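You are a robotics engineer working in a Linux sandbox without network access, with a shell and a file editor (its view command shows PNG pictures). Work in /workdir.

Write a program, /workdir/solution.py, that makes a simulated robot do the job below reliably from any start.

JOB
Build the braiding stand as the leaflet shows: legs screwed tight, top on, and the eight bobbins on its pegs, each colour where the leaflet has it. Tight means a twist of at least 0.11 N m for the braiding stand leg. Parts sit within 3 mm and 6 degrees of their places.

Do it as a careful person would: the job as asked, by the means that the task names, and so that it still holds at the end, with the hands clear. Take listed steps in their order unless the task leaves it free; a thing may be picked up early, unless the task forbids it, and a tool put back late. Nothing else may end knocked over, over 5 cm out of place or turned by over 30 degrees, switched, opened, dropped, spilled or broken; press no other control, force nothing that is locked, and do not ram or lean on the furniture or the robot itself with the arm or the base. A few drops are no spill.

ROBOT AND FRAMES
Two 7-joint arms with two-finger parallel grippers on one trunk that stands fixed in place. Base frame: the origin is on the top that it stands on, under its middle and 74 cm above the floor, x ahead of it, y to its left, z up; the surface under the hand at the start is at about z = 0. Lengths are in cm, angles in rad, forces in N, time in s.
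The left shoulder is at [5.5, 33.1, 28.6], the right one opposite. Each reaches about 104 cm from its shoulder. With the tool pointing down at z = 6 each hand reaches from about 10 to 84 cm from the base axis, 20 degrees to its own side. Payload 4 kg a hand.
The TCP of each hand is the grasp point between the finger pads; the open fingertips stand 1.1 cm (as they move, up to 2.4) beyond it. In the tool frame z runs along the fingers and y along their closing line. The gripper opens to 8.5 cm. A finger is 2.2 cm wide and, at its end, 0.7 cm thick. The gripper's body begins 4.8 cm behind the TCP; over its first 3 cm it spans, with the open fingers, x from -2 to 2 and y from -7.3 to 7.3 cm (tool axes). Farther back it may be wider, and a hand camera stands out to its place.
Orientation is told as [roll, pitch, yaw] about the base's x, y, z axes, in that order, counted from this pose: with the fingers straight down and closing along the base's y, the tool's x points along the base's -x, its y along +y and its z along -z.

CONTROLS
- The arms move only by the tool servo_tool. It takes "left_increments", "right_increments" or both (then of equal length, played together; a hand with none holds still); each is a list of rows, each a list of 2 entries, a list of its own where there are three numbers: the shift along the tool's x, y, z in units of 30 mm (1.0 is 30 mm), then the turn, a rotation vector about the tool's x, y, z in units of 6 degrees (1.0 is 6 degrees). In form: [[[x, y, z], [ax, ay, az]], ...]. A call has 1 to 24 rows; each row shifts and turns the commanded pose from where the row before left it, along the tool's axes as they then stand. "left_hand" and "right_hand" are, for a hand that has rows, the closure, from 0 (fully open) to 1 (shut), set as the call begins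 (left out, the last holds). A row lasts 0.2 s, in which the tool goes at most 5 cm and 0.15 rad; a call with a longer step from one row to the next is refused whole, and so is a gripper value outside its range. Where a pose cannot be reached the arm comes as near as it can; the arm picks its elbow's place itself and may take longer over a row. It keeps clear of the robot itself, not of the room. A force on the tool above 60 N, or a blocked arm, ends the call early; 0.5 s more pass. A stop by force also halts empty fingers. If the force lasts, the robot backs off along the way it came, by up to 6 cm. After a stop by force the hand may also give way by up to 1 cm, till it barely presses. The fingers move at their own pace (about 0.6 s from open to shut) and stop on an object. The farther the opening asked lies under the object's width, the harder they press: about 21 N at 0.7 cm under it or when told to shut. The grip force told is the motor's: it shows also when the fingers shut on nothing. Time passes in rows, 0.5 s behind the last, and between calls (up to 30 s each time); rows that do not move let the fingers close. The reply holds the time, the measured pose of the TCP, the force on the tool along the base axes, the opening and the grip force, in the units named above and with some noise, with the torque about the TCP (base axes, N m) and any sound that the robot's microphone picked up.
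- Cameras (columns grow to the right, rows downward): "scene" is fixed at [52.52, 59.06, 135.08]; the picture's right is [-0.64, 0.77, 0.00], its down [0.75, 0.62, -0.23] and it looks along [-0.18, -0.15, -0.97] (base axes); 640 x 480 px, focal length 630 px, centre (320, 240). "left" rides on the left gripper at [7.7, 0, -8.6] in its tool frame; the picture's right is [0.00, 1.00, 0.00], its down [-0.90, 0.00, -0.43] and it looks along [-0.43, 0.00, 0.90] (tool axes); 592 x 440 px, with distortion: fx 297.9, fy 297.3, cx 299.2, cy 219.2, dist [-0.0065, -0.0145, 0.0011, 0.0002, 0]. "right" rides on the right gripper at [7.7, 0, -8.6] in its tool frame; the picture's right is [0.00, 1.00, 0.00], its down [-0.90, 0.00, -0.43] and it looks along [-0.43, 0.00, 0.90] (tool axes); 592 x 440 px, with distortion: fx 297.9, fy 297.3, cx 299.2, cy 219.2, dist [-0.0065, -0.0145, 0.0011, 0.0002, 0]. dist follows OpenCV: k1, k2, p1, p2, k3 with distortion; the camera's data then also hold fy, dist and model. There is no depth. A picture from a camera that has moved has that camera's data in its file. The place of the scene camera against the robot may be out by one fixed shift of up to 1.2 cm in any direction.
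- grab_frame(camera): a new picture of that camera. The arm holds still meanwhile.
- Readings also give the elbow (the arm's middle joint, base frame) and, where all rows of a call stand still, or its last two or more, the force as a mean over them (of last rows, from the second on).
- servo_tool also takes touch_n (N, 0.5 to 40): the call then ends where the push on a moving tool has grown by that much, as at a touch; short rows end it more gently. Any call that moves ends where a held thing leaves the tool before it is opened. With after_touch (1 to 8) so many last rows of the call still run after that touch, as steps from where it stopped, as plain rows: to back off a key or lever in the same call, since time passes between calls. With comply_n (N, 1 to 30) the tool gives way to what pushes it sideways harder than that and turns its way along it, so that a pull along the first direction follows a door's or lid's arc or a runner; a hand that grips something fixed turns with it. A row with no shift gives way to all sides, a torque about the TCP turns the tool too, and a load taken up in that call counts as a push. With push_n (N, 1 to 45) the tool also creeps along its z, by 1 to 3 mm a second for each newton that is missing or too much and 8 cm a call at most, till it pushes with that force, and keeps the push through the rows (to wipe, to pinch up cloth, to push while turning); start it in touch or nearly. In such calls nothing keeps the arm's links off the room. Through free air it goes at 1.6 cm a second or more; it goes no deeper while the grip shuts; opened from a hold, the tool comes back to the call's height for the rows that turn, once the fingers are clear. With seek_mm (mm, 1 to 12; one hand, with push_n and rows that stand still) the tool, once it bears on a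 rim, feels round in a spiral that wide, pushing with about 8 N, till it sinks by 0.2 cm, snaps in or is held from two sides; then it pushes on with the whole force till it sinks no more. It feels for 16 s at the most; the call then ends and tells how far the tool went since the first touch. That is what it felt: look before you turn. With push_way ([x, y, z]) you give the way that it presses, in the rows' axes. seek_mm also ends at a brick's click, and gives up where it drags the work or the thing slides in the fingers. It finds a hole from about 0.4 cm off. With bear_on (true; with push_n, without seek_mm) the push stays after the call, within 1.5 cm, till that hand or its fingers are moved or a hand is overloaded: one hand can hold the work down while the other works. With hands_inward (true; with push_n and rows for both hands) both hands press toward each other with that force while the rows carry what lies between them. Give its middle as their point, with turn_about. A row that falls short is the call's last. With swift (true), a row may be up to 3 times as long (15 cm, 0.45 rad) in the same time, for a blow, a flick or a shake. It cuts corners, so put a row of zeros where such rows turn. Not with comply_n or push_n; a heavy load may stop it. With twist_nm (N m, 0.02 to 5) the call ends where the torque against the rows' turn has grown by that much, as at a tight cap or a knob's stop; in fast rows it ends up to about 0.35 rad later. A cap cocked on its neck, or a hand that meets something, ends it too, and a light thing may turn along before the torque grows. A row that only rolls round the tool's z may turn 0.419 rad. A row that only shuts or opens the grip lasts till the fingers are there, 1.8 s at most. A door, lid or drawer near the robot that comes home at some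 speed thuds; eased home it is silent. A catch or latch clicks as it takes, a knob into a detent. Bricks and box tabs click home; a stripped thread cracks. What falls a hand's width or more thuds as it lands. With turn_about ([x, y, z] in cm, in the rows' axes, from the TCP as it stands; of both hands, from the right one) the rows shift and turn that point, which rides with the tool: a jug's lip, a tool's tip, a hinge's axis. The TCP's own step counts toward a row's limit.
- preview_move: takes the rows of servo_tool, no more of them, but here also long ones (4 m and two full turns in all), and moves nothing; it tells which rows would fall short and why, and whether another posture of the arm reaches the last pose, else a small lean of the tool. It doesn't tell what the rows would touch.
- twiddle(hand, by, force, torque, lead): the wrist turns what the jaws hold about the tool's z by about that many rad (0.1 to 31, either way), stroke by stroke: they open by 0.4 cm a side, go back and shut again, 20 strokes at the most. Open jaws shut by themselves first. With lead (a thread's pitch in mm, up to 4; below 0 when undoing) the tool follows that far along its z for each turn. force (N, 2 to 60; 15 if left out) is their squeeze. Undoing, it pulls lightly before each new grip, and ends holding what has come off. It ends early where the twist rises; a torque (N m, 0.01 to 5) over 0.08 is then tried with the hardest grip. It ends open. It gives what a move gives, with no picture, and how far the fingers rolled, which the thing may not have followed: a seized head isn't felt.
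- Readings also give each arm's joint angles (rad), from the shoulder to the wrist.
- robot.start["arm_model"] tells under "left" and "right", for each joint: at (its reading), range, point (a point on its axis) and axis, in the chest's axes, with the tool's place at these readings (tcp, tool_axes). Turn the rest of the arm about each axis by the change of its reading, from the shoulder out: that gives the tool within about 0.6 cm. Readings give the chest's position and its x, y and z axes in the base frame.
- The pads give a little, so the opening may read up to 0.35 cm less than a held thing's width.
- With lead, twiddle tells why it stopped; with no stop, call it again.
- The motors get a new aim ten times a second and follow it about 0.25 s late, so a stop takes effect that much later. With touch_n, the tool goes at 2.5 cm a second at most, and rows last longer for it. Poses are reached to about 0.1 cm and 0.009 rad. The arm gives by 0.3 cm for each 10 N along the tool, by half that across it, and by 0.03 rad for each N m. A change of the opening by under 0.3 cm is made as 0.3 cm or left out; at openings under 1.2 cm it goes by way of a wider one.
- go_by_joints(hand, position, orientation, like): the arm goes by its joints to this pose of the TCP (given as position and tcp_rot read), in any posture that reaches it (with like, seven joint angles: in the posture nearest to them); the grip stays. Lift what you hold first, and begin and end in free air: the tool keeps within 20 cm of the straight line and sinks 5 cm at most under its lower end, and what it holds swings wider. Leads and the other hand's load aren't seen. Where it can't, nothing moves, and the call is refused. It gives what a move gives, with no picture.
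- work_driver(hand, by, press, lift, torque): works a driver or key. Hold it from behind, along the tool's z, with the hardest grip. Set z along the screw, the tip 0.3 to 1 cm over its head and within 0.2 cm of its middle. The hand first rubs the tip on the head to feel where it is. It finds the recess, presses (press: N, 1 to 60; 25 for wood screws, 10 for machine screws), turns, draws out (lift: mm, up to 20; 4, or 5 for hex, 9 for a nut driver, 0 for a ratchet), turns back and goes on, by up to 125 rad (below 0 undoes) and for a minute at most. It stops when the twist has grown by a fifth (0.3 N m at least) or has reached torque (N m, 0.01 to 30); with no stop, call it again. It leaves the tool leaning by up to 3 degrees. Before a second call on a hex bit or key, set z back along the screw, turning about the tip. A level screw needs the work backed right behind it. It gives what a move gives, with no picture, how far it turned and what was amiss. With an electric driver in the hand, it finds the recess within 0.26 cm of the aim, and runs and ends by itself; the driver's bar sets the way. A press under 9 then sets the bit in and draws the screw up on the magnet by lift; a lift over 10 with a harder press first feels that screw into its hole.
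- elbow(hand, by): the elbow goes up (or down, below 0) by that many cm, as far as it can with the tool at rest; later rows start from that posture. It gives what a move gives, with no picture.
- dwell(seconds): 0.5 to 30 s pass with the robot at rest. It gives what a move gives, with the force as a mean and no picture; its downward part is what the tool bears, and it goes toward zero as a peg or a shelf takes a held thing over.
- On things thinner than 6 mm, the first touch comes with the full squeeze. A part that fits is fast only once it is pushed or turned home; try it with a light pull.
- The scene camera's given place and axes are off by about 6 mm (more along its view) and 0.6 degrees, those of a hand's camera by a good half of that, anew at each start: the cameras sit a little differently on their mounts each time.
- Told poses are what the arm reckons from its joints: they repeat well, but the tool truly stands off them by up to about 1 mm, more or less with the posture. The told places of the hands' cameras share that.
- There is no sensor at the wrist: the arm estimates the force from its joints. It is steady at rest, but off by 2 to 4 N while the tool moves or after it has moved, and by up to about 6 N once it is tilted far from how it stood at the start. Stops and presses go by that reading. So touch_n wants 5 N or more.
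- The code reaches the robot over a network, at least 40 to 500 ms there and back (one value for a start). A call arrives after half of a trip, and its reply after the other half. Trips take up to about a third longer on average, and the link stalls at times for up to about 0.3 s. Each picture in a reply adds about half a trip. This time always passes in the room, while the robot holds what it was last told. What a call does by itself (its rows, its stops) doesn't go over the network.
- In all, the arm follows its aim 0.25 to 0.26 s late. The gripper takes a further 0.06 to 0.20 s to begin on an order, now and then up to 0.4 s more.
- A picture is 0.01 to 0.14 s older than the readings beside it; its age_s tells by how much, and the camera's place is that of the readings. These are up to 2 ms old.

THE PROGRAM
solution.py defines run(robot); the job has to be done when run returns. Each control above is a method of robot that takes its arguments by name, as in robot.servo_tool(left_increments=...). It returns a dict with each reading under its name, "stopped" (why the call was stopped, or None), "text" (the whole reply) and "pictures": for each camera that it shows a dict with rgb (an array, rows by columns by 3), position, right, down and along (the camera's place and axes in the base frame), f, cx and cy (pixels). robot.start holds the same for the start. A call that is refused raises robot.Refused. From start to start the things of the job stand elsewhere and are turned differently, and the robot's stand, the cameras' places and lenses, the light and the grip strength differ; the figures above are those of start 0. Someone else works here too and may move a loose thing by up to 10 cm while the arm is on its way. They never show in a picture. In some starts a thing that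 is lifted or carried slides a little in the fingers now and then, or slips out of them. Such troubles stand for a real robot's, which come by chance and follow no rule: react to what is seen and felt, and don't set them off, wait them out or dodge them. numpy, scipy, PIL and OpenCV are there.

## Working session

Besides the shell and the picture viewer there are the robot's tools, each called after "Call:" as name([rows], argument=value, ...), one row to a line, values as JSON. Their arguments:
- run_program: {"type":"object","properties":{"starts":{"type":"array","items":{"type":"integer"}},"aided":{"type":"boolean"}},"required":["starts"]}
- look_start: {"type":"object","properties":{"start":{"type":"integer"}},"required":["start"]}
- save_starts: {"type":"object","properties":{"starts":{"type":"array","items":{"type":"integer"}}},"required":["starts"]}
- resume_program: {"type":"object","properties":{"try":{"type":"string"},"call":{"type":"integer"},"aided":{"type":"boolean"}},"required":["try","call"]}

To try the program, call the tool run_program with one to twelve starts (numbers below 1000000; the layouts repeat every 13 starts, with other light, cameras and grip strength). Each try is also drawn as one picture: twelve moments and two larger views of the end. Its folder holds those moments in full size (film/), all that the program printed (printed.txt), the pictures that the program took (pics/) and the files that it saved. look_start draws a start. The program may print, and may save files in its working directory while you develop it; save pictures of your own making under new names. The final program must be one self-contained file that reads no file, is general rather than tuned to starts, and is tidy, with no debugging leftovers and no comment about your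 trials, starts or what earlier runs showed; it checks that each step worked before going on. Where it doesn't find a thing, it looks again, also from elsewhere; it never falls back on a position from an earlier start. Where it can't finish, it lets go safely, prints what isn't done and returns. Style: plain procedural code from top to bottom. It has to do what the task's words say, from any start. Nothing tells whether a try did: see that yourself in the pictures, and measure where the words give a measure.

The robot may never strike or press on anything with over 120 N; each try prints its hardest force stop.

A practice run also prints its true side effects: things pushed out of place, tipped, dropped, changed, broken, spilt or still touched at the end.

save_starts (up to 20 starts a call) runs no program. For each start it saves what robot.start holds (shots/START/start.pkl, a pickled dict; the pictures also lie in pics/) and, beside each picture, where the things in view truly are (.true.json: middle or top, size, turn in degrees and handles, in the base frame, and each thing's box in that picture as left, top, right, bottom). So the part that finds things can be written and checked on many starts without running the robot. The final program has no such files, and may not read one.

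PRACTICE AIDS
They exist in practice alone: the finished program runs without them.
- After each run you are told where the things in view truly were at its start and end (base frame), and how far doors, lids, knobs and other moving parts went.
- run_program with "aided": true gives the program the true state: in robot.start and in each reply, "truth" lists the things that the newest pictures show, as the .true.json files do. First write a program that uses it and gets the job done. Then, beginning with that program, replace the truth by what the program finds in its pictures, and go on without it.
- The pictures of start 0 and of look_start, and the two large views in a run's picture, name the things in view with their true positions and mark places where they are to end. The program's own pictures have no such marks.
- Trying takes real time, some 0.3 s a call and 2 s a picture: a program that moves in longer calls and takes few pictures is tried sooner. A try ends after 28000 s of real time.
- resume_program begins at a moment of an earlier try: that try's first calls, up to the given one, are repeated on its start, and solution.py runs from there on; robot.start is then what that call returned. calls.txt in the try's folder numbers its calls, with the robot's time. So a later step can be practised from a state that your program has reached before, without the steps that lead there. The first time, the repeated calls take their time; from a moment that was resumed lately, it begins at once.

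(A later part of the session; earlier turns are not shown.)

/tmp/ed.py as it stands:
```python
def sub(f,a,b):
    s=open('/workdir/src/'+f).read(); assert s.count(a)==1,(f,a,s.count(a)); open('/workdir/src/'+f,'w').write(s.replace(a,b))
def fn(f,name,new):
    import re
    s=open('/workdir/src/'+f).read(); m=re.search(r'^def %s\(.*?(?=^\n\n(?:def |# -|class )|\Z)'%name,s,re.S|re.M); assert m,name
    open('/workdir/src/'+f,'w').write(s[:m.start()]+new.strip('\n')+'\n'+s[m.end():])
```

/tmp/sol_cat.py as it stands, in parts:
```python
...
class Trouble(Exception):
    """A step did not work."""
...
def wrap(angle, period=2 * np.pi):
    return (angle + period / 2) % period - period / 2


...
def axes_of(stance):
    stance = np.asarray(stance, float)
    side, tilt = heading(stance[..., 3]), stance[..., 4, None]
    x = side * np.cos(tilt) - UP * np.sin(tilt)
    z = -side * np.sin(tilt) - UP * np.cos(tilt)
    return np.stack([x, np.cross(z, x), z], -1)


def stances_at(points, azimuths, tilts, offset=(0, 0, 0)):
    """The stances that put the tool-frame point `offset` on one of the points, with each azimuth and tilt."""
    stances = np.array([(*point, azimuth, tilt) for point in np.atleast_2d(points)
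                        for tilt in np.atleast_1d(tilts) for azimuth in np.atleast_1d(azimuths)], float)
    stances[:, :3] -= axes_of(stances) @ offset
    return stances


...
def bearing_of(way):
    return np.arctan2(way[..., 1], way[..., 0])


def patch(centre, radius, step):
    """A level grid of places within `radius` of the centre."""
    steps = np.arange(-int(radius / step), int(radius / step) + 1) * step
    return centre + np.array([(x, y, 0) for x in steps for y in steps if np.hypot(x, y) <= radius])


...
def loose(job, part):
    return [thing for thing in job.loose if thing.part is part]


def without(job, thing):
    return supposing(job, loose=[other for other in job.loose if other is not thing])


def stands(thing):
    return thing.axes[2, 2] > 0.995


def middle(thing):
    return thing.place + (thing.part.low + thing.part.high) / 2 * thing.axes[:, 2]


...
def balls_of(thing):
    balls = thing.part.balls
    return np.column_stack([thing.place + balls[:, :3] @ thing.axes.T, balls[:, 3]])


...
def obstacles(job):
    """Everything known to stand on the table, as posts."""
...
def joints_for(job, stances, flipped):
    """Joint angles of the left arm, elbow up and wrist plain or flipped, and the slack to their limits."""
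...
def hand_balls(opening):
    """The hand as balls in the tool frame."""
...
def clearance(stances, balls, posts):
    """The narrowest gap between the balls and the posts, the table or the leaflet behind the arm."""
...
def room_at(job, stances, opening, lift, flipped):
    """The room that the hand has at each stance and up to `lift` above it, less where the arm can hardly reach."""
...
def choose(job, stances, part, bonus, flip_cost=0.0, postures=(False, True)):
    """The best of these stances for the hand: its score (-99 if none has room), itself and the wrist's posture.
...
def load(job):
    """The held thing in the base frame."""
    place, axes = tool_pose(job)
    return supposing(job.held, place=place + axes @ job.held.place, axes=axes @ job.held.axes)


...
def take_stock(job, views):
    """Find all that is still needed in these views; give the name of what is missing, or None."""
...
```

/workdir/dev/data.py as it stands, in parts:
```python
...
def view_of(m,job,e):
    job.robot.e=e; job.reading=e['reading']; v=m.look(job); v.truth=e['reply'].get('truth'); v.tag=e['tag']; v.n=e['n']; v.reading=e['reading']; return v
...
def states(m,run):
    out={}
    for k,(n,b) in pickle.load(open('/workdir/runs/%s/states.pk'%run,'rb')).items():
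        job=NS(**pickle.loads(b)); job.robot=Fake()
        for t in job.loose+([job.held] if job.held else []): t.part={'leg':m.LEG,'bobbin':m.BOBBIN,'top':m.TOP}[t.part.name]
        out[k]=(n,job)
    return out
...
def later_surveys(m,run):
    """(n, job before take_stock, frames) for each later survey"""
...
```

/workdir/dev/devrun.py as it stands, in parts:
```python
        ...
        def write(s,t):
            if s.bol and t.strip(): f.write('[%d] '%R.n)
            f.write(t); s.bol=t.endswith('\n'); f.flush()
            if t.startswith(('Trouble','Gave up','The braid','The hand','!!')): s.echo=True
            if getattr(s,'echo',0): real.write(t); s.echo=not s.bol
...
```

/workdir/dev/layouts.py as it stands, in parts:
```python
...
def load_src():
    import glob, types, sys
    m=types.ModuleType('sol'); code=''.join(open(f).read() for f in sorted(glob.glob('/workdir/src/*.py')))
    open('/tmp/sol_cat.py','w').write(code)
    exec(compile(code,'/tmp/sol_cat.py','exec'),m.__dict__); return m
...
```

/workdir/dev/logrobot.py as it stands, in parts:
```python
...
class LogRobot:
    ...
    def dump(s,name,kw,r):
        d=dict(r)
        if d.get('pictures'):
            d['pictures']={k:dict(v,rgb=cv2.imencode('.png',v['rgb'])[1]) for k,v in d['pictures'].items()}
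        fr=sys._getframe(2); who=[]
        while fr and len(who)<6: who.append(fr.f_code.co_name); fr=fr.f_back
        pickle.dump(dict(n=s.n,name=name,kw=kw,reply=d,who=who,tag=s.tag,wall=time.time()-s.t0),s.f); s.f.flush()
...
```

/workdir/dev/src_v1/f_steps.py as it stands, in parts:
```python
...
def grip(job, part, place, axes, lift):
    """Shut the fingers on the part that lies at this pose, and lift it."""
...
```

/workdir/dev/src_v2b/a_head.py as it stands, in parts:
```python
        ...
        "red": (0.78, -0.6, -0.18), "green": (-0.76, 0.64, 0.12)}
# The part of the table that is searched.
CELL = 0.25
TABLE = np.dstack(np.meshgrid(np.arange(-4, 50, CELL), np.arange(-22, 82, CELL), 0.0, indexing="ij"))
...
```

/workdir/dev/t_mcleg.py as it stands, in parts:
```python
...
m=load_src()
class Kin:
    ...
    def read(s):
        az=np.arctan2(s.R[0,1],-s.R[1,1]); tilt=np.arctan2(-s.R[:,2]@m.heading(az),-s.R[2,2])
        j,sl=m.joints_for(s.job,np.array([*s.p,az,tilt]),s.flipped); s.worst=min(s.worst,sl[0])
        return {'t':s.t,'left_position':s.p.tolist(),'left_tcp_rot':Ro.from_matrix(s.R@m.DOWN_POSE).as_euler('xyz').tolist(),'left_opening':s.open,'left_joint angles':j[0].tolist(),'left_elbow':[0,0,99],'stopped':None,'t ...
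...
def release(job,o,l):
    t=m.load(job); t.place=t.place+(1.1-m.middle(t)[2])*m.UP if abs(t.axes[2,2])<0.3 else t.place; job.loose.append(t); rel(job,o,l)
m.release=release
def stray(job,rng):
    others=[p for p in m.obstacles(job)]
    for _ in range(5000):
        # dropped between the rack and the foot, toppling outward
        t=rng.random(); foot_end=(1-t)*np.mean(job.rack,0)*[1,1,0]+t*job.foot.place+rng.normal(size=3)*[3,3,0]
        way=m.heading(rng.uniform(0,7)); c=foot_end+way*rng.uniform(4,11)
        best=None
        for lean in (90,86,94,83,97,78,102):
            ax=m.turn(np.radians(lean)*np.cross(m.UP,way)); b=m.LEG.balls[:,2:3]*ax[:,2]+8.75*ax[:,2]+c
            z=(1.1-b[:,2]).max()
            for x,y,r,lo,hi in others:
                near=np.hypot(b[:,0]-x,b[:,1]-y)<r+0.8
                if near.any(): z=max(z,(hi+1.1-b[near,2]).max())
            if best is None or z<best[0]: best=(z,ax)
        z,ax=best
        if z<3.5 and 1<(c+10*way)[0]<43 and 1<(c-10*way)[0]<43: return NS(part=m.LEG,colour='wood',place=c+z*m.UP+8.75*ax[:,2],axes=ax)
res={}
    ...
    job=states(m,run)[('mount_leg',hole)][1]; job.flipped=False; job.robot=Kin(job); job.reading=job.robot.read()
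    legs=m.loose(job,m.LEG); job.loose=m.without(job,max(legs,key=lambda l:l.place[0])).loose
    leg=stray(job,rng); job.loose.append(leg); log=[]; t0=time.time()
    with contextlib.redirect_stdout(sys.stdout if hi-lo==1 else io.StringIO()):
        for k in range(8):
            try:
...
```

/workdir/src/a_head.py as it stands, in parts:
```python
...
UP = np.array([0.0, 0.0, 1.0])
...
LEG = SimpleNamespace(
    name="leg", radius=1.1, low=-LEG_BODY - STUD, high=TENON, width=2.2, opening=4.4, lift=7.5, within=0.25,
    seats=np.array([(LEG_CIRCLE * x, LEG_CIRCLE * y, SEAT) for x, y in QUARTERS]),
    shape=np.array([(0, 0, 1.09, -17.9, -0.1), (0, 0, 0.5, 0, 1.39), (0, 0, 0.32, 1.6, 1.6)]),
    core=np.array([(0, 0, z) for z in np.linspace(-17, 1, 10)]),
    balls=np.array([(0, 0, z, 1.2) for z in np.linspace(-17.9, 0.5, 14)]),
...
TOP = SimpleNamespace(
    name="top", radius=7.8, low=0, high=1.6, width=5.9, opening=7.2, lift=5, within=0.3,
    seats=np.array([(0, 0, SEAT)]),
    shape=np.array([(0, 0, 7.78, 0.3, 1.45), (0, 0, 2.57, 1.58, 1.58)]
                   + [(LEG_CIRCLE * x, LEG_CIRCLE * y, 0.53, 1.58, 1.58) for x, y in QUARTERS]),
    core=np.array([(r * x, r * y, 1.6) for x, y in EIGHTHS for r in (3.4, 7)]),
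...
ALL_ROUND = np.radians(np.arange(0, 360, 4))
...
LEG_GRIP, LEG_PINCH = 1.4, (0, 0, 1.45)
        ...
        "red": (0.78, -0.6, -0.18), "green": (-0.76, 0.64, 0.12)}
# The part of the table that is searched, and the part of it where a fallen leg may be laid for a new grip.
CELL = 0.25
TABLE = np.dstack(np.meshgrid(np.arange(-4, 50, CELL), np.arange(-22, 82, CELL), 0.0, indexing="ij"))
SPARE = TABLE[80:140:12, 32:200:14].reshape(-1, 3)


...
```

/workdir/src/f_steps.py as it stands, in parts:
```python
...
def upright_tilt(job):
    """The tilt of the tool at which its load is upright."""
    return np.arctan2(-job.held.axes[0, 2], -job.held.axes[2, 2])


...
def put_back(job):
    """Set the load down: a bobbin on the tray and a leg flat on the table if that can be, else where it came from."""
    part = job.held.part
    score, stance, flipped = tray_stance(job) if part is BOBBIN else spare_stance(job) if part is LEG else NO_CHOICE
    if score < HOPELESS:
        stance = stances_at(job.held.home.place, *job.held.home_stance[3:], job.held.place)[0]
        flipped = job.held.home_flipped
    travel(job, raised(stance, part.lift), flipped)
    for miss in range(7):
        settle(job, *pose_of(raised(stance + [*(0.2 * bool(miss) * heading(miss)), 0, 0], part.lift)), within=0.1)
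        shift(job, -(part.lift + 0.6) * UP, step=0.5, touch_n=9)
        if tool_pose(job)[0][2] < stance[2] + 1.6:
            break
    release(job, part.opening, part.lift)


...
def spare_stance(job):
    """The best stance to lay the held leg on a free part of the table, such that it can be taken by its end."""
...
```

View /workdir/v/a.png

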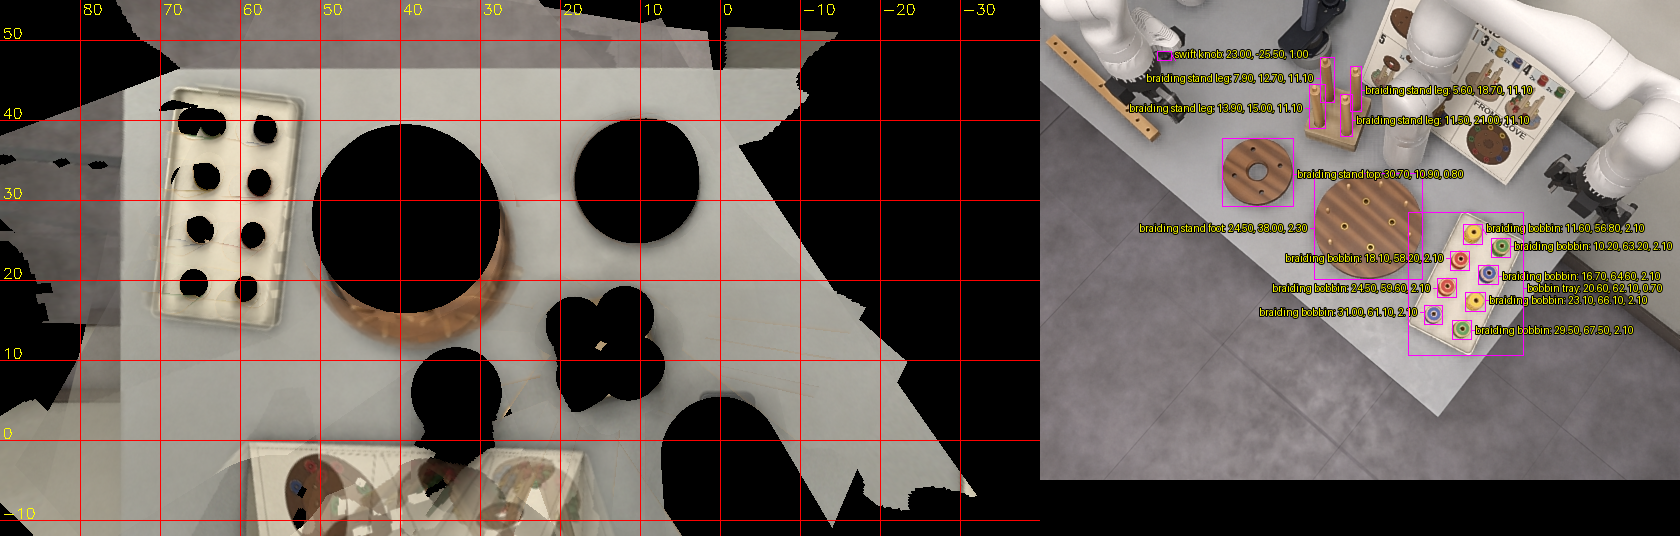

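```bash
cd /workdir; export OMP_NUM_THREADS=1; cat > dev/x4.py <<'E'
from ed import *
sub('a_head.py','''# The part of the table that is searched, and the part of it where a fallen leg may be laid for a new grip.
''','''# The part of the table that is searched.
''')
sub('a_head.py','''SPARE = TABLE[80:140:12, 32:200:14].reshape(-1, 3)
''','')
fn('f_steps.py','spare_stance','''
def lay_stance(job):
    """The best stance to lay the held leg across the top, such that it can then be taken by its end."""
    leg, top = job.held, loose(job, TOP)[0]
    places = patch(top.place + (TOP.high + LEG.radius) * UP, 3, 1.5)
    stances = stances_at(places, ALL_ROUND[::3], wrap(upright_tilt(job) + np.pi / 2, np.pi), middle(leg))
    ways, ends = axes_of(stances) @ leg.axes[:, 2], stances[:, :3] + axes_of(stances) @ leg.place
    grips = np.vstack([stances_at(end, bearing_of(way), 0.75, LEG_PINCH) for end, way in zip(ends, ways)])
    room = np.minimum(room_at(job, grips, LEG.opening, LEG.lift, False) + 0.5,
                      clearance(stances, balls_of(leg), obstacles(without(job, top))))
    off = np.linalg.norm((stances[:, :3] + axes_of(stances) @ middle(leg) - top.place)[:, :2], axis=1)
    return choose(job, stances, LEG, room + 0.3 * ways[:, 0] - 0.15 * off - 50 * (room < 0.5), 1)
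''')
sub('f_steps.py','spare_stance(job) if','lay_stance(job) if')
sub('f_steps.py','a leg flat on the table if','a leg across the top if')
E
cd dev; python x4.py; cd ..; python - <<'E'
s=open('/workdir/dev/t_mcleg.py').read()
s=s.replace("t.place=t.place+(1.1-m.middle(t)[2])*m.UP if","t.place=t.place+(2.7-m.middle(t)[2])*m.UP if")
s=s.replace("    legs=m.loose(job,m.LEG);","""    REAL=[(620,0,(9.2,23.4,1.1),(-1,.07,0)),(622,0,(15.3,25.6,2.6),(-.91,-.37,-.18)),(625,1,(14.8,22.4,1.1),(-.98,-.21,0)),(628,2,(9.2,23.3,1.1),(-.95,-.32,0)),(629,0,(19,21.3,1.1),(-.62,.79,0)),(621,1,(30,29.4,3.3),(.87,.5,0)),(630,0,(32.6,25.3,3.3),(.21,-.98,-.07))]
    if i>=1000:
        s,hole,c,ax=REAL[i-1000]; run='022_start%d'%s; hole={620:2,628:3}.get(s,hole)
        job=states(m,run)[('mount_leg',hole)][1]; job.flipped=False; job.robot=Kin(job); job.reading=job.robot.read()
    legs=m.loose(job,m.LEG);""")
s=s.replace("leg=stray(job,rng); job","""leg=stray(job,rng)
    if i>=1000: ax=np.array(ax)/np.linalg.norm(ax); x=np.cross(ax,m.UP); x/=np.linalg.norm(x); leg.axes=np.array([x,np.cross(ax,x),ax]).T; leg.place=c+8.75*ax
    job""")
s=s.replace("foot_end=(1-t)","t*=0.8; foot_end=(1-t)").replace("if z<3.5 and","if z<(3.5 if rng.random()<0.15 else 3.0) and")
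open('/workdir/dev/t_mcleg.py','w').write(s)
E
(python dev/t_mcleg.py 1000 1007 > /tmp/a.txt 2>&1; python dev/t_mcleg.py 100 125 >> /tmp/a.txt 2>&1 &  python dev/t_mcleg.py 125 160 > /tmp/b.txt 2>&1; wait); cat /tmp/a.txt /tmp/b.txt | grep -v "[0-9]\] grip0.[0-9]/1.[0-9] OK slack 0.[0-9]* [0-9]s$" | cut -c1-200
```

```text
1000 620 [ 9.2 23.4  1.1] [-1.   0.1  0. ] S nd cannot get at a leg FAIL slack 0.15 0s
1001 622 [15.3 25.6  2.6] [-0.9 -0.4 -0.2] S S nd cannot get at a leg FAIL slack 0.29 1s
1005 621 [30.  29.4  3.3] [0.9 0.5 0. ] grip-0.2/8.7 leg needs another grip [30.  7.  3.][ 1. -0.] grip0.8/1.4 OK slack 0.09 1s
{'FAIL': 2, 'OK': 5}
100 604 [24.2 12.4  2.7] [ 0.2 -1.  -0. ] grip0.8/1.4 OK slack 0.10 0s
101 605 [27.6 25.1  1.1] [1.  0.2 0. ] grip0.3/14.4 leg needs another grip [31. 11.  3.][ 1. -0.] grip0.8/1.4 OK slack 0.03 2s
102 606 [18.5 24.9  2.4] [ 0.1 -1.  -0.1] grip0.6/11.2 leg needs another grip [33. 11.  3.][1. 0.] grip0.8/1.4 OK slack 0.06 1s
103 607 [22.9 23.4  2.7] [ 0.2 -1.  -0.1] grip0.4/10.0 leg needs another grip [34. 14.  3.][ 1. -0.] grip0.8/1.4 OK slack 0.07 1s
106 610 [28.9 15.7  2.7] [ 0.9 -0.5  0. ] grip0.8/1.4 OK slack 0.05 0s
108 600 [21.  20.   2.1] [-1.   0.3 -0.1] grip0.3/9.5 leg needs another grip [33. 10.  3.][1. 0.] grip0.8/1.4 OK slack 0.05 1s
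110 602 [26.5 23.9  1.1] [ 1.  -0.1  0. ] grip0.8/1.4 OK slack 0.06 0s
111 603 [22.6 16.9  2.7] [ 0.3 -0.9 -0.1] grip-0.2/11.9 leg needs another grip [35.  7.  3.][1. 0.] grip0.8/1.4 OK slack 0.00 2s
112 604 [31.8 23.8  1.1] [1.  0.1 0. ] grip0.8/1.4 OK slack 0.17 0s
114 606 [25.8 34.1  3.3] [1.  0.3 0. ] grip0.8/1.4 OK slack 0.09 0s
116 608 [21.7 15.6  2.7] [-0.5 -0.9 -0.1] grip-0.3/8.7 leg needs another grip [30.  7.  3.][ 1. -0.] grip0.8/1.4 OK slack 0.03 1s
117 609 [31.5 15.4  3.3] [ 1.   0.3 -0. ] grip0.8/1.4 OK slack 0.16 0s
119 611 [19.4 14.6  1.1] [ 0.1 -1.   0. ] grip0.4/1.8 OK slack -0.12 1s
120 600 [22.2 21.8  1.1] [ 1.  -0.2  0. ] grip0.3/11.5 leg needs another grip [33. 10.  3.][ 1. -0.] grip0.8/1.4 OK slack 0.01 1s
121 601 [17.6 22.6  2.4] [-0.2 -1.  -0.1] grip0.6/11.2 leg needs another grip [30.  9.  3.][ 1. -0.] grip0.8/1.4 OK slack 0.05 1s
{'OK': 25}
127 607 [18.9 22.9  1.1] [ 1.  -0.2  0. ] grip0.7/1.5 OK slack 0.05 0s
128 608 [26.4 19.8  3.3] [ 0.9 -0.5  0. ] grip0.8/1.4 OK slack 0.08 0s
130 610 [20.3 21.6  2.4] [ 0.2 -1.  -0.1] grip0.6/11.2 leg needs another grip [32. 12.  3.][1. 0.] grip0.8/1.4 OK slack 0.05 1s
133 601 [15.7 11.9  1.1] [-0.1 -1.   0. ] grip0.8/1.4 OK slack 0.07 0s
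135 603 [30.4 26.7  3.3] [0.8 0.6 0. ] grip0.8/1.4 OK slack 0.14 1s
138 606 [23.6 20.5  3.3] [ 0.1 -1.   0. ] grip0.8/1.4 OK slack 0.07 0s
139 607 [22.4 24.8  1.1] [1. 0. 0.] grip0.4/9.8 leg needs another grip [34. 14.  3.][ 1. -0.] grip0.8/1.4 OK slack 0.14 1s
140 608 [32.  30.   3.3] [ 1.  -0.1  0. ] grip0.8/1.4 OK slack 0.08 0s
146 602 [23.3 22.7  3.3] [ 0.5 -0.9  0. ] grip0.8/1.4 OK slack 0.14 0s
147 603 [14.4 19.9  2.2] [1.  0.  0.1] grip-0.2/1.9 leg needs another grip [35.  7.  3.][ 1. -0.] grip0.8/1.4 OK slack -0.01 1s
148 604 [17.2 33.3  1.1] [-0.5  0.9  0. ] grip0.8/1.4 OK slack 0.09 0s
150 606 [28.5 29.6  3.3] [ 0.4 -0.9  0. ] grip0.8/1.4 OK slack 0.07 0s
153 609 [12.5 16.9  1.1] [-0.9  0.4  0. ] grip0.4/9.5 leg needs another grip [32. -1.  3.][1. 0.] grip0.8/1.4 OK slack 0.11 2s
154 610 [30.9 31.4  3.3] [ 1.  -0.3  0. ] grip0.8/1.4 OK slack 0.16 1s
155 611 [28.  24.4  2.7] [ 0.8 -0.6 -0.1] grip0.1/7.5 leg needs another grip [31. 11.  3.][ 1. -0.] grip0.8/1.4 OK slack 0.05 1s
156 600 [21.9 19.6  2.5] [-0.1 -1.  -0.1] grip0.4/10.0 leg needs another grip [33. 10.  3.][ 1. -0.] grip0.8/1.4 OK slack 0.09 1s
157 601 [18.  13.7  1.1] [ 0.2 -1.   0. ] grip0.8/1.4 OK slack 0.14 1s
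158 602 [26.3 26.1  1.1] [ 1.  -0.1  0. ] grip0.8/1.4 OK slack 0.15 1s
{'OK': 35}
```

```bash
cd /workdir; export OMP_NUM_THREADS=1; grep ^100[0-9] /tmp/a.txt | cut -c1-200; cat > dev/t_x.py <<'E'
from data import *
import io,contextlib
m=load_src()
for s in (620,622,625,628,629):
    run='022_start%d'%s
    for n,job,fr in later_surveys(m,run):
        if len(fr)==4 and any(t['name'].endswith('leg') and 5<t['tilt']<175 for e in fr for t in e['reply']['truth']): break
    V=[view_of(m,job,e) for e in fr]
    with contextlib.redirect_stdout(io.StringIO()): m.take_stock(job,V)
    pickle.dump({k:v for k,v in vars(job).items() if k!='robot'},open('/tmp/job%d.pk'%s,'wb'))
E
python dev/t_x.py; cat > dev/t_y.py <<'E'
from data import *
m=load_src()
for s in (620,622,625,628,629):
    job=NS(**pickle.load(open('/tmp/job%d.pk'%s,'rb')))
    for t in job.loose: t.part={'leg':m.LEG,'bobbin':m.BOBBIN,'top':m.TOP}[t.part.name]
    leg=[l for l in m.loose(job,m.LEG) if not m.stands(l)][0]; rest=m.without(job,leg); axis=leg.axes[:,2]
    print(s,m.middle(leg).round(1),axis.round(2),'foot',job.foot.place.round(1),sorted(job.built),'rack',np.round(job.rack,1)[:,:2].tolist(),len(m.loose(job,m.LEG)))
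    points=m.middle(leg)+np.arange(-8.5,7.6,1)[:,None]*axis+0.35*m.UP
    for skew in (0,0.3,-0.3):
      S=m.stances_at(points,m.bearing_of(axis)+skew+np.array([0,np.pi]),np.arange(-1.35,0.9,0.075),m.LEG_PINCH)
      for fl in (False,True):
        for op in (4.4,3.2):
            r=m.room_at(rest,S,op,7.5,fl); k=r.argmax(); print('  ',skew,fl,op,r[k].round(2),S[k].round(2),'slack',m.joints_for(job,S[k],fl)[1].round(2),'gap',m.clearance(S[k],m.hand_balls(op),m.obstacles(rest)).round(2))
      break
E
python dev/t_y.py
```

```text
1000 620 [ 9.2 23.4  1.1] [-1.   0.1  0. ] S nd cannot get at a leg FAIL slack 0.15 0s
1001 622 [15.3 25.6  2.6] [-0.9 -0.4 -0.2] S S nd cannot get at a leg FAIL slack 0.29 1s
1002 625 [14.8 22.4  1.1] [-1.  -0.2  0. ] grip0.4/14.0 leg needs another grip [32. 10.  3.][1.  0.2] grip0.8/1.4 OK slack 0.04 2s
1003 628 [ 9.2 23.3  1.1] [-0.9 -0.3  0. ] grip0.6/15.6 leg needs another grip [31. 10.  3.][0.8 0.6] grip0.8/1.4 OK slack 0.02 1s
1004 629 [19.  21.3  1.1] [-0.6  0.8  0. ] grip0.7/17.3 leg needs another grip [35.  7.  3.][0.8 0.6] grip0.8/1.4 OK slack 0.14 1s
1005 621 [30.  29.4  3.3] [0.9 0.5 0. ] grip-0.2/8.7 leg needs another grip [30.  7.  3.][ 1. -0.] grip0.8/1.4 OK slack 0.09 1s
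1006 630 [32.6 25.3  3.3] [ 0.2 -1.  -0.1] grip0.9/1.4 OK slack 0.17 1s
620 [ 9.5 23.4  1.2] [-1.    0.07 -0.  ] foot [27.6 39.1  0. ] [('leg', 0), ('leg', 1)] rack [[12.5, 18.2], [11.6, 11.8], [18.8, 17.3], [18.0, 11.0]] 2
   0 False 4.4 -1.34 [16.58 22.84  2.83  6.21  0.45] slack [0.03] gap [-1.34]
   0 False 3.2 -1.0 [16.58 22.84  2.83  6.21  0.45] slack [0.03] gap [-1.]
   0 True 4.4 -1.27 [ 5.11 23.69  2.4   3.07 -0.9 ] slack [0.04] gap [-1.27]
   0 True 3.2 -1.0 [16.58 22.84  2.83  3.07 -0.45] slack [0.03] gap [-1.]
622 [15.3 25.6  2.6] [-0.91 -0.37 -0.19] foot [30.5 26.9  0. ] [('leg', 1)] rack [[16.6, 1.6], [10.2, 0.6], [15.6, 7.9], [9.3, 7.0]] 3
   0 False 4.4 -2.02 [23.92 29.04  5.61  0.38  0.75] slack [0.39] gap [-2.02]
   0 False 3.2 -2.02 [23.92 29.04  5.61  0.38  0.75] slack [0.39] gap [-2.02]
   0 True 4.4 -0.57 [23.38 28.82  4.79 -2.76 -1.28] slack [-0.02] gap [-0.57]
   0 True 3.2 -0.57 [23.38 28.82  4.79 -2.76 -1.28] slack [-0.02] gap [-0.57]
625 [14.8 22.4  1.1] [-0.98 -0.21  0.  ] foot [27.7 39.4  0. ] [] rack [[8.1, 16.9], [14.3, 18.2], [15.6, 12.0], [9.4, 10.6]] 4
   0 False 4.4 0.36 [22.59 24.02  2.79  0.21  0.3 ] slack [0.04] gap [0.36]
   0 False 3.2 0.31 [23.46 24.2   2.81  0.21  0.22] slack [0.] gap [0.31]
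   0 True 4.4 0.33 [19.75 23.42  2.76 -2.93 -0.38] slack [0.01] gap [0.33]
   0 True 3.2 0.24 [19.75 23.42  2.76 -2.93 -0.38] slack [0.01] gap [0.24]
628 [ 9.2 23.3  1.2] [-0.95 -0.32  0.01] foot [25.6 40.1  0. ] [('leg', 0), ('leg', 1), ('leg', 2)] rack [[16.0, 17.3], [9.6, 17.1], [9.8, 10.7], [16.3, 10.9]] 1
   0 False 4.4 0.32 [17.   25.94  2.73  0.32  0.52] slack [0.01] gap [0.32]
   0 False 3.2 0.25 [17.   25.94  2.73  0.32  0.52] slack [0.01] gap [0.25]
   0 True 4.4 0.32 [17.   25.94  2.73 -2.82 -0.53] slack [0.01] gap [0.32]
   0 True 3.2 0.25 [17.   25.94  2.73 -2.82 -0.53] slack [0.01] gap [0.25]
629 [19.  21.3  1.1] [-0.62  0.79 -0.  ] foot [27.1 31.9  0. ] [('leg', 1)] rack [[10.5, 14.7], [9.9, 8.3], [16.9, 14.1], [16.3, 7.7]] 3
   0 False 4.4 0.4 [24.49 14.23  2.84  5.38  0.3 ] slack [0.32] gap [0.4]
   0 False 3.2 0.41 [24.29 14.48  2.9   5.38  0.07] slack [0.08] gap [0.41]
   0 True 4.4 -5.0 [25.1  13.45  1.77  2.23 -1.35] slack [-0.19] gap [-1.96]
   0 True 3.2 -5.0 [25.1  13.45  1.77  2.23 -1.35] slack [-0.19] gap [-1.96]
```

```bash
cd /workdir; export OMP_NUM_THREADS=1; grep -B6 "bobbin is not where" runs/022_start620/out.txt | cut -c1-200; echo; grep -B22 "does not go in" runs/022_start626/out.txt | cut -c1-160; cat > dev/t_x.py <<'E'
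from data import *
for s in (622,627,631,630):
    out=open('/workdir/runs/022_start%d/out.txt'%s).read(); L=read('/workdir/runs/022_start%d'%s)
    for n in re.findall(r'\[(\d+)\] Trouble.*did not come up',out):
        n=int(n); inj='[%d] !! slip'%(n-2) in out or '[%d] !! slip'%(n-3) in out
        if inj: continue
        print(s,n)
        for e in L:
            if n-2<=e['n']<=n: r=e['reply']; print('   ',e['n'],e['who'][2:4],r['t'],r['left_position'],r['left_opening'],r['left_gripper_force'],r['left_contact_force'],r['stopped'])
E
python dev/t_x.py
```

```text
[330] sunk 2.43 of 2.3999999999999995 [2.1, -3.2, 8.0] False
[333] foot 0.65 592 0.79 [27.4  39.17  0.  ] -1.8
[333] seat bobbin 0.71 140 0.71 [-0.04  0.06  0.11] [0. 0.]
[333] == mount_bobbin (3,) 815.3
[333] plan blue 3.69 [17.99 64.18  3.7   5.93 -0.7 ] True
[336] bobbin blue [0.11] tint 0.50 93 [18.63 64.32  2.06] [0. 0. 1.]
[336] Trouble in mount_bobbin: the bobbin is not where it was
--
[417] sunk 1.96 of 2.3999999999999995 [-2.9, -0.3, 1.5] True
[420] foot 0.67 580 0.82 [27.43 39.1   0.  ] -1.7
[420] seat bobbin 0.92 109 0.93 [-0.   -0.01  0.17] [0. 0.]
[420] == mount_bobbin (5,) 937.6
[420] plan red 23.55 [19.72 56.66  5.48  2.93 -0.7 ] True
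[427] bobbin red [0.0] tint 0.35 110 [19.18 56.86  3.9 ] [0. 0. 1.]
[427] Trouble in mount_bobbin: the bobbin is not where it was

[405] bobbin green [0.41] tint 0.57 154 [14.63 62.53  2.66] [0.07 0.94 0.34]
[410] peg 5 [25.85 25.01  5.19  1.47 -0.8 ] 0.74
[416] load 0.72 99 [-0.   -0.16  0.63] [ 0.  -2.7]
[416] foot 0.51 823 0.77 [29.74 34.83  0.  ] -1.6
[420] load 0.78 92 [0.02 0.03 0.05] [ 0.2 -2.4]
[420] foot 0.49 791 0.76 [29.76 34.82  0.  ] -1.6
[424] sunk -0.18 of 2.3999999999999995 [1.5, 2.6, 3.0] True
[426] load 0.78 84 [-0.01  0.05 -0.03] [ 0.3 -1.9]
[426] foot 0.51 776 0.8 [29.74 34.82  0.  ] -1.6
[430] sunk -0.11 of 2.3999999999999995 [1.9, 0.0, 2.6] True
[432] load 0.78 86 [-0.02  0.08  0.02] [ 0.2 -1.3]
[432] foot 0.5 775 0.76 [29.74 34.83  0.  ] -1.6
[436] sunk -0.07 of 2.3999999999999995 [0.1, 1.9, 0.3] True
[438] load 0.79 84 [0.02 0.03 0.05] [ 0.  -1.2]
[438] foot 0.49 773 0.77 [29.74 34.86  0.  ] -1.6
[442] sunk -0.0 of 2.3999999999999995 [-1.1, 1.8, 2.3] True
[444] load 0.81 84 [ 0.02  0.05 -0.03] [-0.1 -1.1]
[444] foot 0.51 765 0.8 [29.76 34.84  0.  ] -1.6
[448] sunk -0.11 of 2.3999999999999995 [-0.4, 2.0, 2.9] True
[450] load 0.79 84 [-0.01 -0.01  0.03] [-0.3 -1.2]
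[450] foot 0.48 756 0.79 [29.74 34.83  0.  ] -1.6
[452] sunk -0.17 of 2.3999999999999995 [0.6, 3.4, 3.7] True
[453] Trouble in mount_bobbin: the bobbin does not go in
622 427
    425 ['glide', 'settle'] 924.7 [20.21, 57.47, 3.65] 4.8 0.2 [-2.8, 2.8, 0.9] None
    426 ['set_opening', 'take'] 925.7 [20.22, 57.48, 3.65] 3.6 27.9 [-2.7, 2.7, 0.8] None
    427 ['glide', 'shift'] 927.1 [20.21, 57.47, 8.69] 2.72 0.0 [-2.2, 3.4, 1.4] stopped in row 4 (left hand): the held thing left the tool; the commanded pose is now the measured one
627 341
    339 ['glide', 'reach'] 894.7 [17.73, 63.67, 3.59] 4.8 0.1 [-0.1, -1.8, 0.2] None
    340 ['set_opening', 'take'] 896.6 [17.75, 63.67, 3.61] 3.6 32.0 [0.0, -1.8, 0.2] None
    341 ['glide', 'shift'] 898.2 [17.81, 63.66, 8.63] 2.8 0.1 [0.1, -0.4, -0.3] stopped in row 4 (left hand): the held thing left the tool; the commanded pose is now the measured one
627 441
    439 ['glide', 'reach'] 1084.2 [26.74, 6.4, 2.11] 7.2 0.2 [0.5, 0.5, -0.5] None
    440 ['set_opening', 'take'] 1085.6 [26.7, 6.4, 2.14] 5.96 28.1 [-0.4, -0.7, 2.3] None
    441 ['glide', 'shift'] 1087.0 [26.73, 6.42, 6.89] 5.08 0.2 [0.1, -1.4, -1.5] stopped in row 4 (left hand): the held thing left the tool; the commanded pose is now the measured one
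631 159
    157 ['glide', 'reach'] 486.6 [6.9, 15.99, 18.56] 4.45 0.0 [-0.1, 0.4, 0.0] None
    158 ['set_opening', 'take'] 488.3 [6.91, 16.0, 18.57] 2.16 22.4 [-0.2, 0.1, 0.2] None
    159 ['glide', 'shift'] 489.8 [6.85, 16.02, 24.48] 1.37 0.0 [0.5, 1.1, -1.6] stopped in row 5 (left hand): the held thing left the tool; the commanded pose is now the measured one
630 102
    100 ['glide', 'settle'] 269.9 [34.4, 16.76, 3.71] 4.45 0.1 [-1.0, 2.0, 0.9] None
    101 ['set_opening', 'take'] 271.3 [34.41, 16.76, 3.71] 2.21 30.6 [-1.1, 2.0, 1.0] None
    102 ['glide', 'shift'] 273.4 [34.38, 16.73, 11.22] 1.39 0.0 [-0.5, 1.8, -0.9] stopped in row 6 (left hand): the held thing left the tool; the commanded pose is now the measured one
```

```bash
cd /workdir; awk 'length>120 && !/# dev$/ {print FILENAME":"FNR": "$0}' src/*.py
```

```text
src/b_plan.py:149:     elbow = np.array([np.interp(opening, [0, 3.5, 8.5], [5.1, 5.8, 6.1]), np.interp(opening, [0, 3.5, 8.5], [-6.4, -7, -8.5])])
src/b_plan.py:150:     balls = [(5, 0, -11.3, 1), (5.9, 0, -15, 2.3), (0, 0, -31, 5.5)] + [(0, 0, z, 3.9) for z in np.arange(-12.5, -28, -3)]
src/b_plan.py:161:                   (-4.3, s * 0.8, -9, 1.5), (-4.3, s * 0.8, -11, 1.5), (8, s * 0.7, -9.6, 1.9), (5.9, s * 2.4, -15, 2.3)]
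src/d_see.py:28:     view.open = 1 - cv2.dilate(cv2.morphologyEx(hand, cv2.MORPH_CLOSE, np.ones((7, 7))), np.ones((5, 5))).astype(np.float32)
src/d_see.py:106:         score, total = score + (counts * (edges[..., 0] * (x * x - y * y) + edges[..., 1] * 2 * x * y)).sum(1), total + counts.sum(1)
src/d_see.py:123:             slope = np.column_stack([normals, -(normals * seen[:, :2]).sum(1) / seen[:, 2]]) * view.picture["f"] / seen[:, 2:]
src/d_see.py:126:                           np.hstack([turned, np.cross(points - place, turned), -slope, -np.cross(seen, slope)]) * scale))
src/e_find.py:101:     axes = turn([np.radians(lean) * heading(2 * np.pi * k / sides) for lean in leans for k in range(sides if lean else 1)])
src/e_find.py:114:         tenon, stud = (share(views, "wood", places + along * way.axes[:, 2], posts)[0] for along in (0.8, LEG.low + 0.5))
src/e_find.py:135:             seen = supposing(thing, **vars(fit(job, views, part.shape, seen.place, seen.axes, spread, posts, (3.3 * blur, 3))))
src/e_find.py:137:         seen = supposing(thing, **vars(fit(job, views, part.shape, seen.place, seen.axes, spread, posts, (3.3 * blur, 3, 2))))
src/e_find.py:179:     for centre, floors in [(centre, [0]) for centre in peaks(score, 0.15, 4, 3)] + [(job.foot.place, [SEAT, SEAT + TENON])]:
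src/e_find.py:196:     guesses += [seat + THREAD * UP for k, seat in enumerate(seats(job, LEG)) if job.rack and ("leg", k) not in job.built]
src/e_find.py:230:             fits.append(fit_thing(job, best_views(views, centre + 2 * UP, posts), bobbin, *poses, posts, len(leans), 1.6))
src/e_find.py:285:         if np.linalg.norm(np.linalg.solve(squeeze, (rim - centre).T), axis=0).std() > 0.03 or min(sizes) < 0.6 * max(sizes):
src/e_find.py:289:         tones = sample(view.tone, centre + (np.linspace(0.66, 0.9, 8)[:, None] * heading(angles)[..., :2]) @ squeeze.T).reshape(8, -1, 3)
src/f_steps.py:210:     shown = tint([view], supposing(seen, part=part, colour=colour), seen.place[None], seen.axes[None], obstacles(job))[0]
src/f_steps.py:271:     poses = [(place + turn(-by * UP) @ (tool - place) - 0.03 * by * UP, turn(-by * UP) @ axes) for by in np.linspace(0, 1, 9)]
src/f_steps.py:394:     stances = stances_at(free or middle(job.held.home), ALL_ROUND[::2], upright + np.arange(0, 0.6, 0.14), middle(job.held))
src/f_steps.py:410:     merit = 1.5 * merit - 0.3 * needs_flip(job, stances, True) - 0.05 * abs(joints - job.reading["left_joint angles"]).sum(1)
src/f_steps.py:428:                 stances.append([*(top.place + TOP_GRIP * spoke + TOP_GRIP_Z * normal), azimuth, np.arcsin(normal @ heading(azimuth))])
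src/f_steps.py:431:     score, stance, flipped = choose(without(job, top), np.array(stances), TOP, bonus - 0.15 * abs(roll), postures=[False])
```

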